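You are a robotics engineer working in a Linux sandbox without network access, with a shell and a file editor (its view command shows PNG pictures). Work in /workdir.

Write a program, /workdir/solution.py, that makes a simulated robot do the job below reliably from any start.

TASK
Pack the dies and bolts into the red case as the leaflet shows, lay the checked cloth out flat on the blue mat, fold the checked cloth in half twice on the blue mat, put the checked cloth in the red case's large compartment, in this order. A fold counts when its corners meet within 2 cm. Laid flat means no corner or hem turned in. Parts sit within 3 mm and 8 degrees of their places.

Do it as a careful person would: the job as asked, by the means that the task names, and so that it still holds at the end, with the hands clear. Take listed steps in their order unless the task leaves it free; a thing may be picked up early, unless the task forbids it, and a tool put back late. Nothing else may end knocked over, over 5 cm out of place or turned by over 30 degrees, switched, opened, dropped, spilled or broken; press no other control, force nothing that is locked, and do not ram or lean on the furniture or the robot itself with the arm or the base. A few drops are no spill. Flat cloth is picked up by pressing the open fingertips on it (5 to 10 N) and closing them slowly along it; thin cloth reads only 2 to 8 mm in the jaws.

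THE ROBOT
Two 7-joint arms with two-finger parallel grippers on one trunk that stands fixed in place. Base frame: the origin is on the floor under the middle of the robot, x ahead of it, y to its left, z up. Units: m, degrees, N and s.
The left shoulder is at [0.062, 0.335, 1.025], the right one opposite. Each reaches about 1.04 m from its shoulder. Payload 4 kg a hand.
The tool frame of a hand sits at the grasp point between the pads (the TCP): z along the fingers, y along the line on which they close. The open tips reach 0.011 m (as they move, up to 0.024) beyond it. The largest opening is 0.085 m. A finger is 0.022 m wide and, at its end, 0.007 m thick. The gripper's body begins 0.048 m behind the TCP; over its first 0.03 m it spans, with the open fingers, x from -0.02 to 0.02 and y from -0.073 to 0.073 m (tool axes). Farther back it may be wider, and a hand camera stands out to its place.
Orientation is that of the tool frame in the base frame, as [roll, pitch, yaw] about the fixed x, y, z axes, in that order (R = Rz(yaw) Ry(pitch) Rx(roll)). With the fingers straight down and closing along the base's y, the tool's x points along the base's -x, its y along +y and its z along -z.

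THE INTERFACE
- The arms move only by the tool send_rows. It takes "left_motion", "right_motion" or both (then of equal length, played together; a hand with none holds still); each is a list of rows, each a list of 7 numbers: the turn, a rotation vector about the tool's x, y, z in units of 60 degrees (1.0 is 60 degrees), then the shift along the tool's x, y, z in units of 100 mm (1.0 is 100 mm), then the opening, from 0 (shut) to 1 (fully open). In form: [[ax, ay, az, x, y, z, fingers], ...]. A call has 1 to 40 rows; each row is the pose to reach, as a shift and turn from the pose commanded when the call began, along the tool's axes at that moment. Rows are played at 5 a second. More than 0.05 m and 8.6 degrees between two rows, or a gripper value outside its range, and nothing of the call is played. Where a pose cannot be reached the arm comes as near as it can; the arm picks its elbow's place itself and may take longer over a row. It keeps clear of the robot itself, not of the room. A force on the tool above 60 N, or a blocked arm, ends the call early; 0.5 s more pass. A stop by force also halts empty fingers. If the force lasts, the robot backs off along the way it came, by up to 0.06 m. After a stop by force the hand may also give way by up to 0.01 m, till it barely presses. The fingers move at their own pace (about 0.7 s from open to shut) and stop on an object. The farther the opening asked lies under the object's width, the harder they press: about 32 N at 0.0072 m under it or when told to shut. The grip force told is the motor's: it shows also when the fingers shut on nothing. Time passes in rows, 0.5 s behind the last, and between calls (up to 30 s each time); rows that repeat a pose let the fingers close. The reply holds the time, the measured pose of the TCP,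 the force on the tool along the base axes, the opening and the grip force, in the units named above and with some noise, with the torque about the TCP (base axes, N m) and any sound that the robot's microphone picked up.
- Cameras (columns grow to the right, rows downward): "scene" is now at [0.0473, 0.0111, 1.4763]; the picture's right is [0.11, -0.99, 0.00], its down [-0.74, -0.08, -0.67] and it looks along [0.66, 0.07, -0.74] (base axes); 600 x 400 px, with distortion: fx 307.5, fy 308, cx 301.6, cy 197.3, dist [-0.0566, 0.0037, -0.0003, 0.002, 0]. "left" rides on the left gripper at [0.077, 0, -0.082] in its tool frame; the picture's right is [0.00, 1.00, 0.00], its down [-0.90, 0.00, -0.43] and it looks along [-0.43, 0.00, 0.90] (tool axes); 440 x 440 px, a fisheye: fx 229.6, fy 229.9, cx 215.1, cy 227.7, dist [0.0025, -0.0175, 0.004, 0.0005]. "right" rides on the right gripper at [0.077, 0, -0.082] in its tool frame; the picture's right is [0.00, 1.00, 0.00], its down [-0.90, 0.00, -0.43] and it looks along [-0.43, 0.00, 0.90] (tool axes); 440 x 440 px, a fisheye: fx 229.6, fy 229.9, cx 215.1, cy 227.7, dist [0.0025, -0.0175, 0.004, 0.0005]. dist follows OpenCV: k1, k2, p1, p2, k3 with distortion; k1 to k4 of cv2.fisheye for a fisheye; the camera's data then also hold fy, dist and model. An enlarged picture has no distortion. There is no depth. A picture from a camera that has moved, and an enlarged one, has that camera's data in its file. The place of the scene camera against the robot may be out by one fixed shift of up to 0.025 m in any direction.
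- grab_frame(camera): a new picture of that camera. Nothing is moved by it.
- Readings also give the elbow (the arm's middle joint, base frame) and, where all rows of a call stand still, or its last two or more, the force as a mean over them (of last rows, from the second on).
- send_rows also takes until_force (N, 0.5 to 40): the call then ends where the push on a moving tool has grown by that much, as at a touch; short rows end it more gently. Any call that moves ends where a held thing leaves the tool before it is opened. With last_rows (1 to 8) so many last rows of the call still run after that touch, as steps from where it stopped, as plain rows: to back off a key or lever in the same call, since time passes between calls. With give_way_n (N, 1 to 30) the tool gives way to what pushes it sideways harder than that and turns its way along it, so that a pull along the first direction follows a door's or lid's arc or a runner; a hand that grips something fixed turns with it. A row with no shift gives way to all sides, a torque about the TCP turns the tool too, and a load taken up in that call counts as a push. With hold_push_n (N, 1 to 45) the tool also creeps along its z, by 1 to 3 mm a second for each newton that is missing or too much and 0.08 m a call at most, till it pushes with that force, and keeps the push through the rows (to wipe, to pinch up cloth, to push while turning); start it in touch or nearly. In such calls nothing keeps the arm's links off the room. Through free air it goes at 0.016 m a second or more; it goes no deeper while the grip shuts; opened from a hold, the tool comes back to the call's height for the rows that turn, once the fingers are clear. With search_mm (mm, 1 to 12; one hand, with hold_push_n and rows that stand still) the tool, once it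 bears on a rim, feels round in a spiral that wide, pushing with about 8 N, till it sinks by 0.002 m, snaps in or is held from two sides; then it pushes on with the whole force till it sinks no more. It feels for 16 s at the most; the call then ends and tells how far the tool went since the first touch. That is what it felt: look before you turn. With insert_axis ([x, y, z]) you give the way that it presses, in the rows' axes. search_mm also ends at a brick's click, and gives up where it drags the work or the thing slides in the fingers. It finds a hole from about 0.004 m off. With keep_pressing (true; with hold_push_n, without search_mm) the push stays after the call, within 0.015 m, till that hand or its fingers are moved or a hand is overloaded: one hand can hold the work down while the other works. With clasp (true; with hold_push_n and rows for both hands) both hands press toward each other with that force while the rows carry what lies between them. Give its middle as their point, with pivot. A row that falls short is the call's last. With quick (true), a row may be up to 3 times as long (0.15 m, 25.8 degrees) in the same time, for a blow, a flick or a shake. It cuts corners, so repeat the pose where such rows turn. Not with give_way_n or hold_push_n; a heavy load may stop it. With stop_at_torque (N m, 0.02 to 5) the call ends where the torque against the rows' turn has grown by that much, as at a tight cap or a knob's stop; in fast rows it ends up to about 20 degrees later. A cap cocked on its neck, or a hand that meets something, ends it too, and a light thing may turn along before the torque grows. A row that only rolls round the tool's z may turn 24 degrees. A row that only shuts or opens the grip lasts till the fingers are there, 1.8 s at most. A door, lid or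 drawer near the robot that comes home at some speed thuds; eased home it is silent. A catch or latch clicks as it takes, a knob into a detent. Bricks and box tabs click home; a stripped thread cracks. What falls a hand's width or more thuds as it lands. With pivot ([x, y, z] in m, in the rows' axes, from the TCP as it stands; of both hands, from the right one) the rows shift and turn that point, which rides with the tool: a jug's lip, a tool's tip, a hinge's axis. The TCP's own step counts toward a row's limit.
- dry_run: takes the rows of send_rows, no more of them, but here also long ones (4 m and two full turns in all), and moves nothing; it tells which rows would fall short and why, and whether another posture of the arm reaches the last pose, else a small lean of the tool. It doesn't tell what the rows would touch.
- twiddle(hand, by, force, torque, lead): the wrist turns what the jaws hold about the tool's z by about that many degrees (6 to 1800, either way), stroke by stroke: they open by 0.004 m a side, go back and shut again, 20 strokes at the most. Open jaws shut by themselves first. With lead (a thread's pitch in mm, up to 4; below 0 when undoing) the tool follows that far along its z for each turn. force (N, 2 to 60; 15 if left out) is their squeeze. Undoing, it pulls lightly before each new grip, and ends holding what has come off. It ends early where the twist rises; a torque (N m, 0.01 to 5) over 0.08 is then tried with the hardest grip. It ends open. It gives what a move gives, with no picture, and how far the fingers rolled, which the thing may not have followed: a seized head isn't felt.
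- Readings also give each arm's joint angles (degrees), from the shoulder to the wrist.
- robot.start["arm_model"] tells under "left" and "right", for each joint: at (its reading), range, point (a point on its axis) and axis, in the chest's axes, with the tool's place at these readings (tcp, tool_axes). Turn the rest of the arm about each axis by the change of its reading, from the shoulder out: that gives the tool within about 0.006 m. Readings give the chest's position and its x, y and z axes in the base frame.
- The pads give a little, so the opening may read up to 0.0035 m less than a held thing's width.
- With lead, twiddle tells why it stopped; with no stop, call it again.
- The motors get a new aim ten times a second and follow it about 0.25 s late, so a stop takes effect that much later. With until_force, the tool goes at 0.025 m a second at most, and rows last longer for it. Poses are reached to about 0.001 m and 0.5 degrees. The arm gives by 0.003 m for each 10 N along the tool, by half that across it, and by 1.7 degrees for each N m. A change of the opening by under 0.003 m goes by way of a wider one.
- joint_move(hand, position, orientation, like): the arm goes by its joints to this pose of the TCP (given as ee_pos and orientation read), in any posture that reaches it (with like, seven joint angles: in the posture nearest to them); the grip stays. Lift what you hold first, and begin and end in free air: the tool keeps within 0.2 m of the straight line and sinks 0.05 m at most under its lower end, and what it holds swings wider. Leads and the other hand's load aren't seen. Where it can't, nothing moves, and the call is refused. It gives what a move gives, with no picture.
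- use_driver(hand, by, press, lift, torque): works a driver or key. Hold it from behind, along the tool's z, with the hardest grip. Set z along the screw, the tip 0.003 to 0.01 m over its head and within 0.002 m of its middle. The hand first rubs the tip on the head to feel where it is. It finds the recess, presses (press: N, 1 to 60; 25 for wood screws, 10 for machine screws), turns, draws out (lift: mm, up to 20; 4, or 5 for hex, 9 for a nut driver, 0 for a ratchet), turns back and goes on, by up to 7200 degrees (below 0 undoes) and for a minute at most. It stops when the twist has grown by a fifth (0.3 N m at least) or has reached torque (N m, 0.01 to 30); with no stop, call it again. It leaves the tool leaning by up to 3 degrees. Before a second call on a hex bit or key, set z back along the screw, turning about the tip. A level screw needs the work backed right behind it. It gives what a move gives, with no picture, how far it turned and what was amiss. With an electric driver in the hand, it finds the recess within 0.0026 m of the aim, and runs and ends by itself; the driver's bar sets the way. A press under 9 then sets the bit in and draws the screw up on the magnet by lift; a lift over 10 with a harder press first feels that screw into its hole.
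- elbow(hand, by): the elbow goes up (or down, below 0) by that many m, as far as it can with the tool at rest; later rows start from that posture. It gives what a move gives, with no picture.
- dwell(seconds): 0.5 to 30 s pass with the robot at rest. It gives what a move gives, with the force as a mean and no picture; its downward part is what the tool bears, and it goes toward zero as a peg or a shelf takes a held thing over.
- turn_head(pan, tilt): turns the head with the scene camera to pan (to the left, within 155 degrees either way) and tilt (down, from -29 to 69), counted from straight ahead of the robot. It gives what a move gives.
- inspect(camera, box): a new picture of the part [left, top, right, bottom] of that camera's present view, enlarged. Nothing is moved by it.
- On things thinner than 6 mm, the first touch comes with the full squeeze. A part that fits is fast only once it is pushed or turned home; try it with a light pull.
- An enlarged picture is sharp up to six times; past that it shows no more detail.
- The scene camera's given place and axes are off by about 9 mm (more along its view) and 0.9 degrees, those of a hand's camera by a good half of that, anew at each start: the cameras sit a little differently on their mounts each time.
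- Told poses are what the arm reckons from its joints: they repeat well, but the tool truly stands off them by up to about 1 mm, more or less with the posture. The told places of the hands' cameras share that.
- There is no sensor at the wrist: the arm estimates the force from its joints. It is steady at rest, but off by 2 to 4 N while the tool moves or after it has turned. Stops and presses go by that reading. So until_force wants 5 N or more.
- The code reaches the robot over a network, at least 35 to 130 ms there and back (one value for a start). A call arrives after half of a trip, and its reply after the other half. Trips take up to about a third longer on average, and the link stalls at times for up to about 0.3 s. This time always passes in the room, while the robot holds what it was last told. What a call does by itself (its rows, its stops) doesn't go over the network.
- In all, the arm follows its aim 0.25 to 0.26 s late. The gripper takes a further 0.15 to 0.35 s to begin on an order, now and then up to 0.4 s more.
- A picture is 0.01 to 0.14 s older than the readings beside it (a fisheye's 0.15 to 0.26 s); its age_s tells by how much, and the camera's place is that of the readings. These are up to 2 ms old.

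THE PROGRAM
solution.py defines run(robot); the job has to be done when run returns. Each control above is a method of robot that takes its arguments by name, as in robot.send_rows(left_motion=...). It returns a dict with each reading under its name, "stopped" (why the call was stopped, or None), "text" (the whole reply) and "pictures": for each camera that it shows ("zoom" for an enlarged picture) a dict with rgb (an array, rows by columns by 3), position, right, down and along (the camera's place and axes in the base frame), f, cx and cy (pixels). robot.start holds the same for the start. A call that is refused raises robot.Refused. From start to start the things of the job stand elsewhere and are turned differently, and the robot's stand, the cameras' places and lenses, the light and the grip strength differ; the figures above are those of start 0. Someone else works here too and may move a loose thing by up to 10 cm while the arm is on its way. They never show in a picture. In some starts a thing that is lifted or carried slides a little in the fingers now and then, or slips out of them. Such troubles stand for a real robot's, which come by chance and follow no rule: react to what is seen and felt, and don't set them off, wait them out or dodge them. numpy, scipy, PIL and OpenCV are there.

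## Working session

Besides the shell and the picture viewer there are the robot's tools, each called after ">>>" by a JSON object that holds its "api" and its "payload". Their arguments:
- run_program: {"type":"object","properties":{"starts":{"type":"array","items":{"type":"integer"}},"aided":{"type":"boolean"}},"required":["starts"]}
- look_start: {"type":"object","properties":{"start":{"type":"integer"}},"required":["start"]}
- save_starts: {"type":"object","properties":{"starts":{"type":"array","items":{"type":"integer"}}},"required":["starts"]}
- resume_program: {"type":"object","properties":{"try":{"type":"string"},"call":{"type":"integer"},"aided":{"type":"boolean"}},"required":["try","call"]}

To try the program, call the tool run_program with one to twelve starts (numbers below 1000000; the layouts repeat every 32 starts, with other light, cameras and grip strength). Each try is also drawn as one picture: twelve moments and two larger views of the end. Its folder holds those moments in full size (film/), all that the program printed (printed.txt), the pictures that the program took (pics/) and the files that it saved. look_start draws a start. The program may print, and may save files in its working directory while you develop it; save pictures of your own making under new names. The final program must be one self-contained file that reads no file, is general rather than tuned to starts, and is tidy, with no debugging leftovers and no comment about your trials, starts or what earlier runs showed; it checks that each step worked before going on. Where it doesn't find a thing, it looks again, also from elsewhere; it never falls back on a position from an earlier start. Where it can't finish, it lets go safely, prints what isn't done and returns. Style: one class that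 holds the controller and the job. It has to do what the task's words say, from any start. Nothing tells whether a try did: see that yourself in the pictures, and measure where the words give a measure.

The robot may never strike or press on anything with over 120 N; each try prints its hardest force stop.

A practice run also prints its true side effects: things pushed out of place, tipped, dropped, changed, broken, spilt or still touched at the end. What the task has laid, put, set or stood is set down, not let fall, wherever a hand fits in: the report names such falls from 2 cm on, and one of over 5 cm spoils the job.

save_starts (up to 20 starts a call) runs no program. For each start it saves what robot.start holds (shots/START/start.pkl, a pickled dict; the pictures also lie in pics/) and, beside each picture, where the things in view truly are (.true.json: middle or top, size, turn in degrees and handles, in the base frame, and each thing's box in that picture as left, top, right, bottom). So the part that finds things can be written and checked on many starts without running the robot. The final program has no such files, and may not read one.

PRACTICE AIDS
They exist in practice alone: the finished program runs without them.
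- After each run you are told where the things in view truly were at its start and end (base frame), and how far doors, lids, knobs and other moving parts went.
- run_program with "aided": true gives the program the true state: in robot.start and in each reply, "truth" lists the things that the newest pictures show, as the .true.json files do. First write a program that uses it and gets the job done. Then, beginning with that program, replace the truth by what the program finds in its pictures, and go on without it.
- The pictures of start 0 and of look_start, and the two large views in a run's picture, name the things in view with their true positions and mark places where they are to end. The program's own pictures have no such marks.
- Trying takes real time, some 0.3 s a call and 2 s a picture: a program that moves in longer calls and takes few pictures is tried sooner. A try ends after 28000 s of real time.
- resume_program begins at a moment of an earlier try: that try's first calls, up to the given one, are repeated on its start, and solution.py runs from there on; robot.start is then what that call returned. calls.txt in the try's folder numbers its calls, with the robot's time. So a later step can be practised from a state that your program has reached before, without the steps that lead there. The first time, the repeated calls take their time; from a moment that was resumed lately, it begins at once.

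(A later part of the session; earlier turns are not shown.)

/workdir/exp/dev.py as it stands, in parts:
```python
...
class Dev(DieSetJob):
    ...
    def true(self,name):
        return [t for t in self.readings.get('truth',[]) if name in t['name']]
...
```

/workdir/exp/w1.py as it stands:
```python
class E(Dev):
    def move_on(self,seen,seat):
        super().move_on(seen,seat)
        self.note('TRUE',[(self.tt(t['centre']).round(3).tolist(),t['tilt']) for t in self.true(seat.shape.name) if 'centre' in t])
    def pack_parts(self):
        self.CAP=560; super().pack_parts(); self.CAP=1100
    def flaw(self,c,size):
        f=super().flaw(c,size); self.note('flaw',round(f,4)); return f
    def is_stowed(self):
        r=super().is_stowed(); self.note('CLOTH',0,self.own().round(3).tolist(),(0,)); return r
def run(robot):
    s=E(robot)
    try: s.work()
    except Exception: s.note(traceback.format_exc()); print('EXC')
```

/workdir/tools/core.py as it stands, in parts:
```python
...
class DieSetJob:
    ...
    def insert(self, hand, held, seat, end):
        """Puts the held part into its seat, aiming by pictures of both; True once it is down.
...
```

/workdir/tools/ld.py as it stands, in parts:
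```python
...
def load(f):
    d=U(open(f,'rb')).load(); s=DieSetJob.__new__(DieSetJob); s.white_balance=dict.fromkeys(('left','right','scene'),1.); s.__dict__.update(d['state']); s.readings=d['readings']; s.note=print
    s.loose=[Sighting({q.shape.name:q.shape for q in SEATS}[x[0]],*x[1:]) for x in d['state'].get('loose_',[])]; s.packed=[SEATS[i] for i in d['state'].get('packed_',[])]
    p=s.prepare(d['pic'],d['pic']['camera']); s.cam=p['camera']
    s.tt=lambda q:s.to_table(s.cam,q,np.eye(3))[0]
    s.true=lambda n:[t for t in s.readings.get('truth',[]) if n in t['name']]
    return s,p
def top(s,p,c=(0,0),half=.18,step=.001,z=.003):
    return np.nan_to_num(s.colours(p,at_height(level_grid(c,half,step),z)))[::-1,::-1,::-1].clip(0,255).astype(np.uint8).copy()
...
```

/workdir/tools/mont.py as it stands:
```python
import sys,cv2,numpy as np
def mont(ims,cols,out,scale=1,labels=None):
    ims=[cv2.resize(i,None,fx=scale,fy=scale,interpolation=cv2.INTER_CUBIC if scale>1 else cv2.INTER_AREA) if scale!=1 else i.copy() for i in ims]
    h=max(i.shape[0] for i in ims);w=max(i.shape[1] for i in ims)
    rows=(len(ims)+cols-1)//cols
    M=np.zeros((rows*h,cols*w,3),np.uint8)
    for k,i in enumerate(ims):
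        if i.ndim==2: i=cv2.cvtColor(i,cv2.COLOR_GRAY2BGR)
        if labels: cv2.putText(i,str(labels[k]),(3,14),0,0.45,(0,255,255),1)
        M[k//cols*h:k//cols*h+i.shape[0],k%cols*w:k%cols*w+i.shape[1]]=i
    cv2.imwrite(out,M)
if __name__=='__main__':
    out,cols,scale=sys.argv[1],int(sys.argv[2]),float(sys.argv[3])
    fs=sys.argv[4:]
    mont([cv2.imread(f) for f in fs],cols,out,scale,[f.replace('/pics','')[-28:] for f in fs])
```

View /workdir/view/a.png

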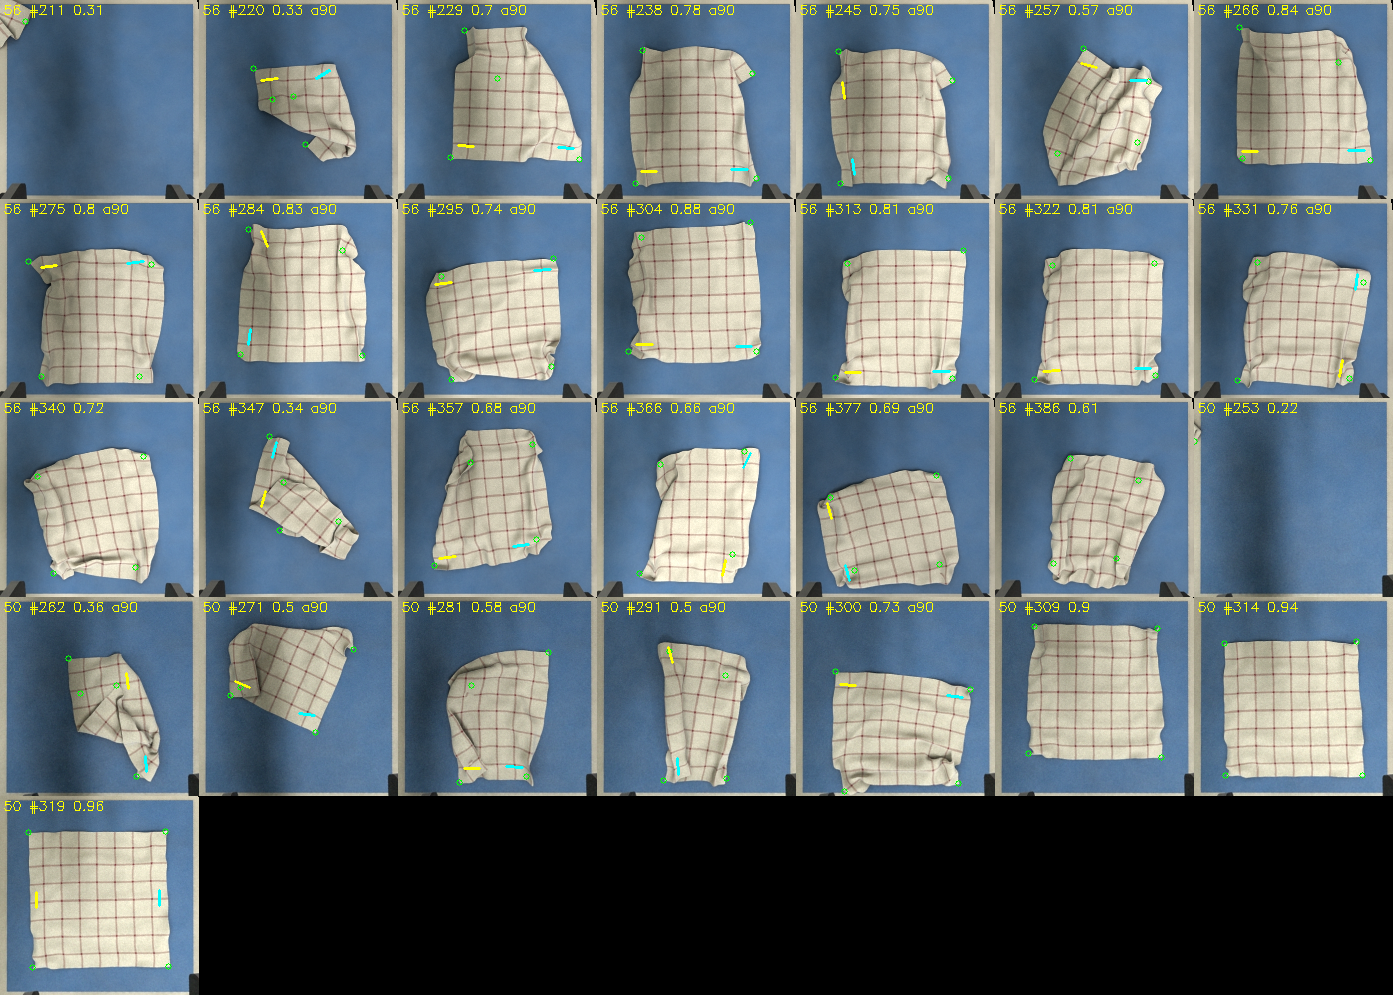

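```bash
cd /workdir/tools && python3 cm.py 3 1.2 030_56:284-331; grep -E "^\[(304|313|322|331) .*CLOTH" ../runs/030_start56/log.txt | sed 's/0\././g' | cut -c1-160
```

```text
[304 714s 1915r] CLOTH .0612 [[.145, -.106, .003], [-.104, -.117, .01], [-.103, .129, .005], [.116, .105, .003]] (.88, .766)
[313 740s 2028r] CLOTH .0572 [[.09, -.133, .003], [-.155, -.111, .01], [-.154, .115, .013], [.066, .09, .003]] (.81, .771)
[322 767s 2145r] CLOTH .0567 [[.065, -.116, .003], [-.149, -.118, .01], [-.157, .115, .01], [.063, .08, .003]] (.81, .771)
[331 796s 2248r] CLOTH .0535 [[.03, -.136, .009], [-.156, -.109, .011], [-.159, .106, .004], [.068, .067, .003]] (.76, .769)
```

View /workdir/view/a.png

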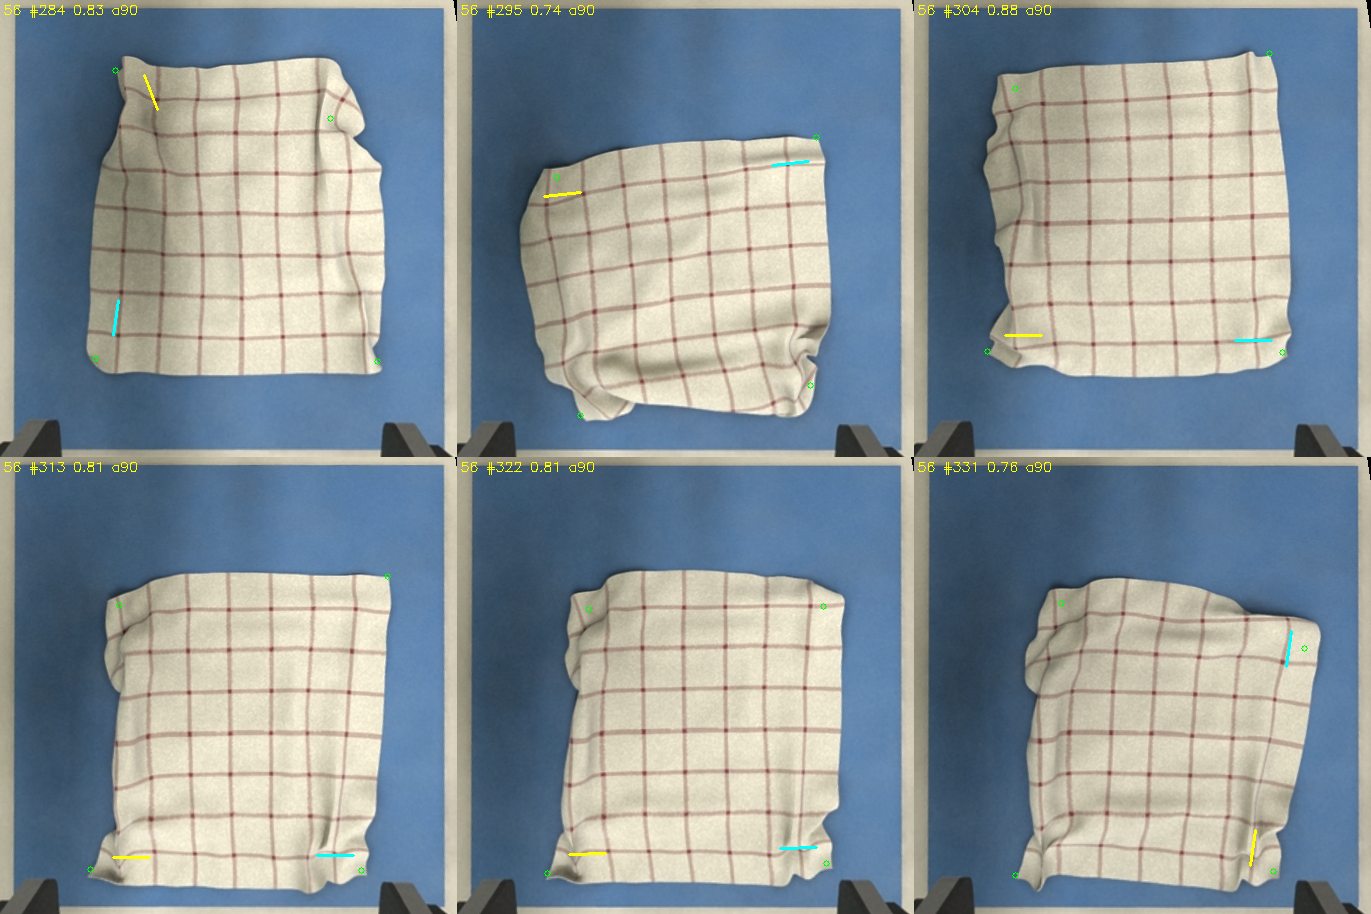

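```bash
cd /workdir; ls runs/030_start56/film; grep -E "SPAN" runs/030_start56/log.txt | cut -d' ' -f1,2 | tr '\n' ' '; python3 - <<'EOF'
import sys; sys.path.insert(0,'tools')
from ld import *
s,p=load('/workdir/runs/030_start56/p322.pkl'); print(s.true('checked cloth'))
ims=[top(*load(f'/workdir/runs/030_start56/p{n}.pkl'),c,.05,.0004) for n,c in ((229,(.1,-.02)),(238,(.05,-.08)),(245,(.05,-.08)),(266,(.08,-.08)),(275,(.05,-.1)),(284,(.1,-.08)),(295,(.03,.1)),(304,(.1,.1)),(313,(.05,.09)),(322,(.05,.09)))]
mont(ims,5,'/workdir/view/a.png',1)
EOF
```

```text
00_0s.png
01_43s.png
02_78s.png
03_120s.png
04_189s.png
05_239s.png
06_331s.png
07_413s.png
08_575s.png
09_795s.png
10_885s.png
11_1003s.png
[225 466s [234 494s [253 548s [262 582s [271 609s [280 636s [291 669s [300 701s [309 728s [318 755s [327 782s [336 812s [353 873s [362 900s [373 940s [382 973s [{'name': 'checked cloth', 'centre': [0.66, 0.156, 0.747], 'corners': [[0.768, 0.032, 0.753], [0.77, 0.252, 0.755], [0.539, 0.274, 0.75], [0.548, 0.041, 0.75]], 'top_z': 0.771, 'own_corners': [[0.762, 0.044, 0.743], [0.548, 0.041, 0.75], [0.539, 0.274, 0.75], [0.759, 0.24, 0.743]], 'lies_open': 0.81}]
```

View /workdir/view/a.png

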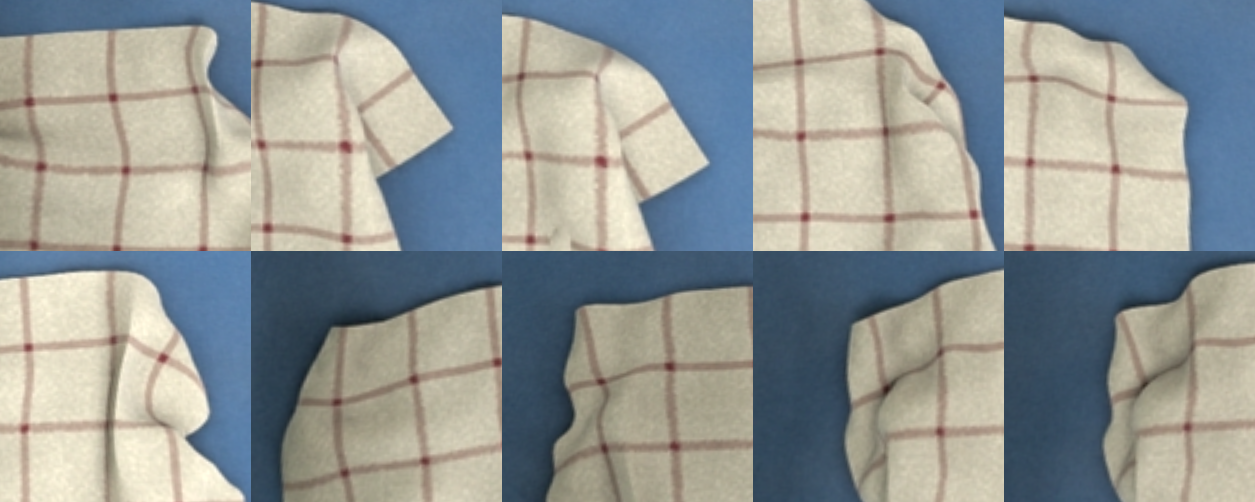

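```bash
cd /workdir && wc -l src/* exp/dev.py exp/w1.py && cat src/00_head.py src/05_helpers.py
```

```text
    94 src/00_head.py
   134 src/05_helpers.py
    49 src/07_shapes.py
   280 src/10_arm.py
   245 src/20_vision.py
   204 src/30_see.py
   277 src/35_pack.py
   532 src/40_cloth.py
    39 src/90_run.py
    50 exp/dev.py
    14 exp/w1.py
  1918 total
"""Packs the die set into the red case, then spreads, folds and stows the checked cloth.

Places are given in the table frame: its origin lies on the table top under the middle of
the blue mat, x points away from the robot, y to the left and z up.  A hand's pose is the
vector (x, y, z, heading, pitch, roll, gap): the camera's side of the hand faces the
heading, the fingers lean toward it by the pitch, and the gap is the opening asked for.
"""

import contextlib
import itertools
import re
from collections import namedtuple

import cv2
import numpy as np
from scipy import ndimage
from scipy.optimize import least_squares
from scipy.spatial.transform import Rotation

HANDS = ("left", "right")
X, Y, Z, HEADING, PITCH, ROLL, GAP = range(7)
UP = np.array([0.0, 0.0, 1.0])
OPEN = 0.085
FINGER_WIDTH = 0.022
PAD = (0.007, 0.0375)
USUAL_TABLE_HEIGHT = 0.74
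MAT_HALF = np.array([0.183, 0.178])
MAT_TOP = 0.002
MAT_COLOUR = np.array([73, 101, 130])

# Balls that cover a hand, in its tool frame: x, y, y per unit of gap, z, z per unit of the
# fingertips' reach, radius.  The first FINGER_BALLS of them are the fingers' ends.
HAND_BALLS = np.array(
    [(x, side * 0.004, side * 0.5, z, 1, 0.005) for side in (-1, 1)
     for x in (-0.007, 0, 0.007) for z in (-0.004, -0.013)]
    + [(x, side * 0.007, side * 0.5, z, 1, 0.008) for side in (-1, 1)
       for x in (-0.005, 0.005) for z in (-0.024, -0.035)]
    + [ball for side in (-1, 1) for ball in (
        (0, side * 0.014, side * 0.5, -0.050, 1, 0.016),
        (0, side * 0.030, side * 0.35, -0.056, 0.5, 0.020),
        (0, side * 0.042, side * 0.15, -0.072, 0, 0.020),
        (0.055, side * 0.028, 0, -0.155, 0, 0.026))]
    + [(0, 0, 0, -0.075, 0, 0.032), (0, 0, 0, -0.11, 0, 0.043), (0, 0, 0, -0.16, 0, 0.047),
       (0, 0, 0, -0.21, 0, 0.047), (0, 0, 0, -0.26, 0, 0.05), (0.079, 0, 0, -0.093, 0, 0.028)])
FINGER_BALLS = 20
ARM_RADII = np.concatenate([HAND_BALLS[:, -1], np.full(6, 0.06)])

# A turned part as it stands: its drums (radius, from height, to height), its bore (radius,
# height of the floor) and further circles that show on it (radius, height).
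Shape = namedtuple("Shape", "name radius height drums bore rims")
# A part as seen: the middle of its lower end, its axis, and how well the pictures bore it out.
Sighting = namedtuple("Sighting", "shape base axis support")
# A part's place, from the case's middle, with the radius and the height of the hole's mouth.
Seat = namedtuple("Seat", "shape place radius height")

# The die set as the leaflet shows it, and in its order.
DIE_SIZES = (("small", 0.010, 0.022, 0.0628), ("medium", 0.0125, 0.024, 0.0107),
             ("large", 0.016, 0.027, -0.0517))
BOLT = Shape("bolt", 0.0065, 0.043, ((0.0038, 0, 0.035), (0.0065, 0.035, 0.0424)), (0, 0),
             ((0.0059, 0.043), (0.0033, 0.043)))
SEATS = (
    [Seat(Shape(f"{size} socket die", r + 0.005, h, ((r + 0.005, 0, h),), (r, 0.0065),
                ((r, h - 0.0005), (0.00425, 0.0065))), (0.1195, y), r + 0.006, 0.014)
     for size, r, h, y in DIE_SIZES]
    + [Seat(Shape(f"{size} spigot die", r + 0.002, h, ((r + 0.002, 0, 0.007), (r, 0.007, h - 0.0034)),
                  (0, 0), ((r - 0.002, h), (0.00425, h))), (0.0604, y), r + 0.003, 0.014)
       for size, r, h, y in DIE_SIZES]
    + [Seat(BOLT, (0.0905, y), 0.0046, 0.023) for y in (-0.019, 0.038)])
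SHAPES = list(dict.fromkeys(seat.shape for seat in SEATS))
CASE_HALF = np.array([0.155, 0.093])
CASE_HEIGHT = 0.024
CASE_FLOOR = 0.004
BUSH_RADIUS = 0.0075
DIVIDER = 0.026
COMPARTMENT = np.array([-0.063, 0.0])
# Where the hands look for loose things: on the mat, and on the table's free side.
SEARCH_SPOTS = np.array([(-0.05, 0.3), (-0.05, 0.09), (0.07, 0.27), (-0.04, -0.1), (0.07, 0.0)])

CLOTH_SIDE = 0.265
CLOTH_PLACE = np.array([-0.015, 0.0])
FOLDED_PLACE = np.array([-0.068, 0.0])
PINCH_GAP = 0.03
SCOOP_GAP = 0.052
# Fingers on cloth always lean a little: their edges take it along, where flat ends would slide.
LEANS = (-24, -18, -12, *range(12, 66, 6))
MAP_STEP = 0.001
MAP_HALF = MAT_HALF - 0.004

# A tip of the cloth's outline: where it is, the heading into the cloth, the angle between
# its sides, and whether it is one of the cloth's own corners.
Tip = namedtuple("Tip", "point inward angle corner")
# The cloth as seen on the mat: maps of how deep a spot lies within it and of its red
# lines, its outline (anticlockwise), its area and its tips.
Cloth = namedtuple("Cloth", "depth lines outline area tips")

def direction(degrees):
    """Level unit vectors (x, y) for headings."""
    angle = np.radians(degrees)
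    return np.stack([np.cos(angle), np.sin(angle)], axis=-1)


def bearing(vector):
    """Headings of level vectors."""
    vector = np.asarray(vector)
    return np.degrees(np.arctan2(vector[..., 1], vector[..., 0]))


def wrap(degrees, period=360.0):
    """Angles brought within half a period of zero."""
    return (degrees + period / 2) % period - period / 2


def length(vector):
    return np.linalg.norm(vector, axis=-1)


def unit(vector):
    return vector / np.maximum(length(vector), 1e-12)[..., None]


def turned(points, degrees):
    """Level points turned about the origin."""
    cos, sin = direction(degrees)
    return np.asarray(points) @ np.array([[cos, sin], [-sin, cos]])


def at_height(points, z):
    """Level points given a height."""
    points = np.asarray(points, float)
    return np.stack(np.broadcast_arrays(points[..., 0], points[..., 1], z), axis=-1)


def combinations(*values):
    """Every combination of the given values, one to a row."""
    return np.array(list(itertools.product(*values)), float)


def tool_axes(pose):
    """The tool's axes (columns) of a pose, or of rows of poses."""
    angles = np.stack([180 + pose[..., ROLL], -pose[..., PITCH], pose[..., HEADING]], axis=-1)
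    return Rotation.from_euler("xyz", angles, degrees=True).as_matrix()


def poses_from(places, rotations, gap):
    """Rows of poses from TCP places and the tool's rotations."""
    roll, pitch, heading = rotations.as_euler("xyz", degrees=True).T
    return np.column_stack([places, heading, -pitch, wrap(roll - 180), np.full(len(places), gap)])


def changed(pose, by=(0, 0, 0), z=None, gap=None):
    """A copy of a pose (or rows of poses): shifted, at another height or with another gap."""
    pose = np.array(pose, float)
    pose[..., :3] += by
    if z is not None:
        pose[..., Z] = z
    if gap is not None:
        pose[..., GAP] = gap
    return pose


def tip_reach(gap):
    """How far the fingertips stand beyond the TCP: they swing on links as they open."""
    return np.sqrt(0.0572 ** 2 - (gap / 2 - 0.006) ** 2) - 0.0332


def tips_middle(pose):
    return pose[:3] + tool_axes(pose)[:, 2] * tip_reach(pose[GAP])


def sample(image, pixels):
    """Image values at fractional pixels (column, row); NaN outside the image."""
    flat = np.nan_to_num(pixels.reshape(-1, 2), nan=-9).astype(np.float32)
    rows = np.pad(flat, ((0, -len(flat) % 1024), (0, 0))).reshape(-1, 1024, 2)
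    values = cv2.remap(image, rows, None, cv2.INTER_LINEAR, borderValue=(np.nan,) * 4)
    depth = image.shape[2:]
    return values.reshape(-1, *depth)[:len(flat)].reshape(pixels.shape[:-1] + depth)


def blueness(rgb):
    return (rgb[..., 2] - rgb[..., 0]) / (rgb[..., 2] + rgb[..., 0] + 12)


def redness(rgb):
    return (rgb[..., 0] - rgb[..., 1]) / (rgb[..., 0] + rgb[..., 1] + 12)


def is_mat(rgb):
    return (blueness(rgb) > 0.16) & (rgb[..., 2] > 1.1 * rgb[..., 1])


def is_steel(rgb):
    return np.abs(blueness(rgb) - 0.05) < 0.09


def disc(radius):
    return cv2.getStructuringElement(cv2.MORPH_ELLIPSE, (2 * radius + 1, 2 * radius + 1))


def largest_patch(mask):
    """The largest connected part of a mask."""
    labels, count = ndimage.label(mask)
    return labels == 1 + np.argmax(np.bincount(labels.ravel())[1:]) if count else mask > 0


def level_grid(centre, half, step):
    """Level points that cover a rectangle: x grows along the rows' index, y along the columns'."""
    spans = [np.arange(-h, h + step / 2, step) for h in np.broadcast_to(half, 2)]
    return np.stack(np.meshgrid(*spans, indexing="ij"), axis=-1) + np.asarray(centre)[:2]


def on_map(image, points):
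    """The values of a map of the mat at level points; zero off the mat."""
    return np.nan_to_num(sample(image, ((points + MAP_HALF) / MAP_STEP)[..., ::-1]))


def touching(points, headings, pitches, rolls, gap):
    """Rows of poses with the fingertips' middle over the points, their lowest edge at that height."""
    poses = np.column_stack(np.broadcast_arrays(0, 0, 0, headings, pitches, rolls, gap)).astype(float)
    axes = tool_axes(poses)
    poses[:, :3] = points - axes[:, :, 2] * tip_reach(gap)
    poses[:, Z] += np.abs(axes[:, 2, :2]) @ (0.01, gap / 2 + 0.007)
    return poses


def fingertips(pose):
    """The point under the fingertips' middle, at the height of their lowest edge."""
    return pose[:3] - touching(np.zeros(3), *pose[HEADING:])[0, :3]
```

```bash
cd /workdir && cat src/07_shapes.py src/10_arm.py
```

```text
def contour_of(shape, base, axis, eye):
    """Points on a turned shape's edges that show from a camera's place, and the edges' directions."""
    aside = unit(np.cross(axis, eye - base))
    plane = np.array([aside, np.cross(axis, aside)])
    points, tangents, rims = [], [], list(shape.rims)
    for radius, low, high in shape.drums:
        rims += [(radius, low), (radius, high)]
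        heights, sides = combinations(np.arange(low + 0.001, high, 0.002), (-1, 1)).T
        points.append(np.outer(heights, axis) + np.outer(sides * radius, aside))
        tangents.append(np.tile(axis * 0.002, (len(heights), 1)))
    for radius, height in rims:
        angles = np.arange(0, 360, np.degrees(0.002 / radius))
        points.append(height * axis + radius * direction(angles) @ plane)
        tangents.append(0.002 * direction(angles + 90) @ plane)
    points, tangents = np.vstack(points), np.vstack(tangents)
    rays = points + np.arange(0.002, 0.045, 0.003)[:, None, None] * unit(eye - base - points)
    heights, radii = rays @ axis, length(rays @ plane.T)
    solid = np.any([(radii < radius - 1e-4) & (low < heights) & (heights < high)
                    for radius, low, high in shape.drums], axis=0)
    shows = ~(solid & ((radii > shape.bore[0]) | (heights < shape.bore[1]))).any(0)
    return base + points[shows], tangents[shows]


def edge_map(rgb, blur):
    """For each pixel how clearly an edge runs through it, as a vector at twice the edge's angle."""
    shade = np.dstack([np.log(rgb + 25), 5 * blueness(rgb).clip(-0.07, 0.15)]).astype(np.float32)
    shade = cv2.GaussianBlur(shade, (0, 0), blur)
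    down, right = np.gradient(shade, axis=(0, 1))
    steep = np.sqrt((down ** 2 + right ** 2).sum(-1)) + 1e-6
    scale = steep * (cv2.dilate(steep, disc(round(1.5 * blur))) + 0.04 / blur)
    return np.dstack([(down ** 2 - right ** 2).sum(-1), -2 * (down * right).sum(-1)]) / scale[..., None]


def along_lines(*lines):
    """Points every 2 mm along some lines, each given by its corners, and the lines' directions."""
    points, tangents = [], []
    for first, last in (pair for corners in lines for pair in itertools.pairwise(np.array(corners))):
        count = round(length(last - first) / 0.002)
        points.append(np.linspace(first, last, 2 * count + 1)[1::2])
        tangents.append(np.tile((last - first) / count, (count, 1)))
    return np.vstack(points), np.vstack(tangents)


def twists(shifts=(), turns=()):
    """Rows (shift, rotation vector) from some shifts, and some turns in degrees."""
    return np.array([(*shift, 0, 0, 0) for shift in shifts]
                    + [(0, 0, 0, *np.radians(turn)) for turn in turns])

class DieSetJob:
    """The controller of the two arms, and the job that they do."""

    def __init__(self, robot):
        self.robot = robot
        self.readings = dict(robot.start)
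        self.arm_model = robot.start["arm_model"]
        self.gap = dict.fromkeys(HANDS, OPEN)
        # The table frame (x, y, z, heading) in the base frame, as each arm and the head see it.
        self.frame = {name: np.array([0, 0, USUAL_TABLE_HEIGHT, 0]) for name in (*HANDS, "scene")}
        # How each camera truly sits on its mount: a shift and a turn in the camera's own axes.
        self.mount = {name: np.zeros(6) for name in self.frame}
        self.white_balance = dict.fromkeys(self.frame, 1.0)
        # The told place and axes of each hand's camera in its tool frame.
        self.lens = {}
        self.first_pictures = {name: self.prepare(robot.start["pictures"][name], name)
                               for name in self.frame}
        self.table_ends = [-np.inf, np.inf]
        self.near_hand, self.far_hand = HANDS
        self.rest = {}
        self.resting_arm = {}
        self.case = None
        self.loose = []
        self.mirages = []
        self.lost_at = SEARCH_SPOTS[0]
        self.setbacks = 0
        self.packer = None
        self.packed = []
        self.fixtures = np.zeros((0, 2))
        self.heap = np.zeros((0, 2))
        self.lifted_by = []
        self.chance = np.random.default_rng(0)

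    # ------------------------------------------------------------------ readings

    def call(self, control, **arguments):
        reply = getattr(self.robot, control)(**arguments)
        self.readings.update(reply)
        return reply

    def to_table(self, name, point, axes):
        """A base-frame point and axes, as told for an arm or camera, in the table frame."""
        turn = Rotation.from_euler("z", -self.frame[name][3], degrees=True).as_matrix()
        return turn @ (np.asarray(point) - self.frame[name][:3]), turn @ axes

    def joints(self, hand):
        return np.array(self.readings[hand + "_joint angles"], float)

    def width(self, hand):
        return self.readings[hand + "_gripper_width"]

    def shoulder(self, hand):
        point = np.add(self.readings["chest position"], self.arm_model[hand]["point"][1])
        return self.to_table(hand, point, np.eye(3))[0]

    def outward(self, hand, points):
        """The heading from the hand's shoulder to points."""
        return bearing(np.asarray(points)[..., :2] - self.shoulder(hand)[:2])

    def handedness(self, hand):
        """+1 where the arm's first and last joints count to the left, else -1."""
        return np.sign(self.arm_model[hand]["axis"][0][2])

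    def pose(self, hand):
        """The hand's measured pose; its heading counts on as the wrist is wound."""
        place = self.to_table(hand, self.readings[hand + "_ee_pos"], np.eye(3))[0]
        roll, pitch, yaw = self.readings[hand + "_orientation"]
        wound = self.outward(hand, place) + 0.5 * self.handedness(hand) * self.joints(hand)[6]
        heading = wound + wrap(yaw - self.frame[hand][3] - wound)
        return np.array([*place, heading, -pitch, wrap(roll - 180), self.gap[hand]])

    def nearest_hand(self, point):
        return min(HANDS, key=lambda hand: length(self.shoulder(hand)[:2] - point[:2]))

    def other(self, hand):
        return HANDS[1 - HANDS.index(hand)]

    # ------------------------------------------------------------------ the arms' model

    def chain(self, hand, joints):
        """For rows of joint angles: the joints' points and axes, the TCP and the tool's axes."""
        model = self.arm_model[hand]
        shift, turn = self.to_table(hand, self.readings["chest position"], np.eye(3))
        turn = np.tile(turn, (len(joints), 1, 1))
        points, axes = [], []
        for point, axis, angles in zip(np.array(model["point"]), unit(np.array(model["axis"])),
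                                       np.radians(joints - model["at"]).T):
            points.append(turn @ point + shift)
            axes.append(turn @ axis)
            turn = turn @ Rotation.from_rotvec(angles[:, None] * axis).as_matrix()
            shift = points[-1] - turn @ point
        return (np.stack(points, 1), np.stack(axes, 1), turn @ model["tcp"] + shift,
                turn @ np.transpose(model["tool_axes"]))

    def follow(self, hand, joints, poses, rounds, swivels=True):
        """Joint angles that reach the poses by the least change, as the arm itself picks them.

        Also tells which of them get there, with some play left in every joint."""
        goal_axes = tool_axes(poses)
        for _ in range(rounds):
            points, axes, tcp, tool = self.chain(hand, joints)
            twist = Rotation.from_matrix(goal_axes @ tool.transpose(0, 2, 1)).as_rotvec()
            error = np.concatenate([poses[..., :3] - tcp, 0.3 * twist], axis=1)
            effect = np.concatenate([np.cross(axes, tcp[:, None] - points), 0.3 * axes], axis=2)
            effect[:, 2] *= swivels
            square = effect.transpose(0, 2, 1) @ effect + 2e-5 * np.eye(6)
            step = np.degrees(effect @ np.linalg.solve(square, error[..., None]))[..., 0]
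            joints = joints + step / np.maximum(1, np.abs(step).max(1, keepdims=True) / 20)
        low, high = np.transpose(self.arm_model[hand]["range"])
        play = np.minimum(joints - low, high - joints).min(1)
        return joints, (length(error) < 0.002) & (play > 6) & (joints[:, 3] > 15)

    def postures(self, hand, poses, swivel=0.0):
        """Elbow-up joint angles for rows of poses, and which poses are within reach."""
        out = self.outward(hand, poses[:, :3] - 0.3 * tool_axes(poses)[:, :, 2])
        sign = self.handedness(hand)
        seeds = np.stack(np.broadcast_arrays(
            sign * (out + self.frame[hand][3]) + 0.6 * swivel, 35.0, swivel, 80.0, -0.6 * swivel,
            60.0, sign * wrap(poses[:, HEADING] - out)), axis=1)
        return self.follow(hand, seeds, poses, 14, swivels=False)

    def hand_balls(self, poses):
        """The middles of the balls that cover a hand, for rows of poses."""
        x, y, y_by_gap, z, z_by_reach, _ = HAND_BALLS.T
        gap = poses[:, GAP, None]
        local = np.stack(np.broadcast_arrays(x, y + y_by_gap * gap,
                                             z + z_by_reach * tip_reach(gap)), axis=-1)
        return poses[:, None, :3] + local @ tool_axes(poses).transpose(0, 2, 1)

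    def arm_balls(self, hand, joints, poses):
        """The middles of the balls that cover the hand, and the forearm from the elbow on."""
        points = self.chain(hand, joints)[0]
        forearm = np.linspace(points[:, 3], points[:, 5], 6, axis=1)
        return np.concatenate([self.hand_balls(poses), forearm], axis=1)

    def room_clearance(self, balls):
        """Room left to walls at the table's ends, to the table, and to the leaflet's stand."""
        x, y, z = np.moveaxis(balls, -1, 0)
        sides = np.minimum(y - self.table_ends[0], self.table_ends[1] - y)
        behind = MAT_HALF[0] + 0.04 + 0.45 * z - x
        return np.minimum((np.minimum(sides, behind) - ARM_RADII).min(-1),
                          (z - ARM_RADII + 0.012)[..., FINGER_BALLS:].min(-1))

    def arms_clearance(self, balls, others):
        """Room left between two arms, each given by the middles of its balls."""
        radii = ARM_RADII[FINGER_BALLS:]
        gaps = length(balls[..., FINGER_BALLS:, None, :] - others[..., None, FINGER_BALLS:, :])
        return (gaps - radii[:, None] - radii).min((-1, -2))

    def usable(self, hand, poses, margin=0.012):
        """Which of the poses the hand can take with a well-bent arm, clear of the room and of
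        the other arm's resting place."""
        joints, reached = self.postures(hand, poses)
        balls = self.arm_balls(hand, joints, poses)
        apart = self.arms_clearance(balls, self.resting_arm[self.other(hand)]) > 0.02
        bent = (joints[:, 3] > 30) & (joints[:, 5] > 12) & (np.abs(joints[:, 6]) < 158)
        return reached & bent & apart & (self.room_clearance(balls) > margin)

    def sweep(self, hand, joints, path):
        """From each of several postures: the arm's balls along a path, and the least room left."""
        swept, least = [], np.full(len(joints), np.inf)
        for pose in path:
            poses = np.tile(pose, (len(joints), 1))
            joints, reached = self.follow(hand, joints, poses, 3)
            swept.append(self.arm_balls(hand, joints, poses))
            elbow = np.abs(swept[-1][:, -6, Y, None] - self.table_ends).min(1) - ARM_RADII[-6] - 0.02
            room = np.minimum(self.room_clearance(swept[-1]), elbow)
            least = np.minimum(least, np.where(reached, room, -0.1))
        return np.array(swept), least

    def rehearse(self, ways):
        """The postures in which the arms best set out on their ways, and the room they then keep.

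        An elbow drifts as its hand moves, so it may have to be swivelled beforehand."""
        paths, swivels = self.paths(ways, 0.045), np.arange(-45.0, 46, 15)
        starts, swept, merits = [], [], []
        for hand in HANDS:
            now = self.pose(hand)
            postures, reached = self.postures(hand, np.tile(now, (len(swivels), 1)), swivels)
            starts.append(np.vstack([self.joints(hand), postures[reached & (hand in ways)]]))
            effort = np.abs(starts[-1] - starts[-1][0]).max(1)
            balls, room = self.sweep(hand, starts[-1], paths.get(hand, [now]))
            swept.append(balls)
            merits.append(np.minimum(room, 0.004) - 2e-5 * effort - 0.002 * (effort > 0))
        apart = self.arms_clearance(swept[0][:, :, None], swept[1][:, None]).min(0)
        merit = merits[0][:, None] + merits[1] + np.minimum(apart, 0.004)
        best = np.unravel_index(np.argmax(merit), merit.shape)
        return merit[best], {hand: joints[index] for hand, joints, index in zip(HANDS, starts, best) if index}

    # ------------------------------------------------------------------ moving

    def unwound(self, hand, pose, before):
        """The pose with its heading counted the way that the wrist can get there."""
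        pose = np.array(pose, float)
        small_turn = abs(wrap(pose[HEADING] - before[HEADING])) < 20
        middle = before[HEADING] if small_turn else self.outward(hand, pose)
        pose[HEADING] = middle + wrap(pose[HEADING] - middle)
        return pose

    def paths(self, ways, step):
        """Cuts each hand's way (a list of poses) into rows, the hands keeping in step."""
        paths = {hand: [self.pose(hand)] for hand in ways}
        for goals in zip(*ways.values()):
            goals = {hand: self.unwound(hand, goal, paths[hand][-1])
                     for hand, goal in zip(ways, goals)}
            moves = np.abs([goal - paths[hand][-1] for hand, goal in goals.items()])
            turns = np.hypot(moves[:, HEADING] + moves[:, ROLL], moves[:, PITCH])
            count = int(np.ceil(max(length(moves[:, :3]).max() / step, turns.max() / 8, 1) - 1e-6))
            for hand, goal in goals.items():
                rows = np.linspace(paths[hand][-1], goal, count + 1)[1:]
                paths[hand].extend(changed(rows, gap=goal[GAP]))
        return {hand: np.array(path[1:]) for hand, path in paths.items()}

    def move(self, ways, step=0.045, **options):
        """Moves hands straight from pose to pose; returns why they stopped early, or None."""
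        while any(map(len, ways.values())):
            paths, motions = self.paths(ways, step), {}
            for hand, path in paths.items():
                now, rows = self.pose(hand), path[:40]
                axes = tool_axes(now)
                turns = Rotation.from_matrix(axes.T @ tool_axes(rows)).as_rotvec(degrees=True)
                motions[hand + "_motion"] = np.column_stack([
                    turns / 60, (rows[:, :3] - now[:3]) @ axes / 0.1,
                    np.clip(rows[:, GAP] / OPEN, 0, 1)]).tolist()
                self.gap[hand] = rows[-1, GAP]
            reply = self.call("send_rows", **motions, **options)
            emptied = re.search(r"row (\d+) \((\w+).*left the tool", reply["stopped"] or "")
            short = re.search(r"row (\d+):.*?short by ([\d.]+) m", reply["text"])
            # Whoever carries a thing checks the grip afterwards, and a corner cut on the way does
            # no harm: such moves are seen through.
            if emptied:
                self.lost_at = self.pose(emptied[2])[:2]
            elif reply["stopped"]:
                return reply["stopped"]
            elif short and (float(short[2]) > 0.015 or int(short[1]) == len(path)):
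                return short[0]
            done = int(emptied[1]) - 1 if emptied else int(short[1]) if short else 40
            ways = {hand: path[done:] for hand, path in paths.items()}
        return None

    def swing_to(self, hand, pose, joints):
        """Takes the arm to a pose by its joints, ending in the given posture."""
        frame = self.frame[hand]
        position = at_height(turned(pose[:2], frame[3]), pose[Z]) + frame[:3]
        orientation = wrap(np.array([180 + pose[ROLL], -pose[PITCH], pose[HEADING] + frame[3]]))
        self.call("joint_move", hand=hand, position=position.tolist(),
                  orientation=orientation.tolist(), like=joints.tolist())

    def swivel(self, hand, angle):
        """Swings the elbow round; near the table in small steps, which keep the hand in its place."""
        pose, now = self.pose(hand), self.joints(hand)[2]
        count = int(abs(angle - now) / (20 if pose[Z] < 0.12 else 50)) + 1
        for step in np.linspace(now, angle, count + 1)[1:]:
            with contextlib.suppress(self.robot.Refused):
                self.swing_to(hand, pose, self.postures(hand, pose[None], step)[0][0])

    def go(self, *alternatives, step=0.045):
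        """Moves hands along the first of some alternative ways that leaves room, or else the best."""
        rehearsed = []
        for ways in alternatives:
            rehearsed.append((*self.rehearse(ways), ways))
            if rehearsed[-1][0] > 0.011:
                break
        _, postures, ways = max(rehearsed, key=lambda result: result[0])
        for hand, joints in postures.items():
            self.swivel(hand, joints[2])
        if stopped := self.move(ways, step):
            raise RuntimeError(f"an arm is held up ({stopped})")

    def travel(self, goals, height=0.11):
        """Takes hands to their goals above the things on the table, together or in turn."""
        def way(hand, waits):
            now, goal = self.pose(hand), goals[hand]
            up, over = (changed(pose, z=max(pose[Z], height)) for pose in (now, goal))
            return [up, *{None: [], True: [up], False: [over]}[waits], over, goal, goal, goal]

        in_turn = [{hand: way(hand, hand == last) for hand in goals} for last in goals]
        self.go({hand: way(hand, None) for hand in goals}, *in_turn[:2 * len(goals) - 2])
```

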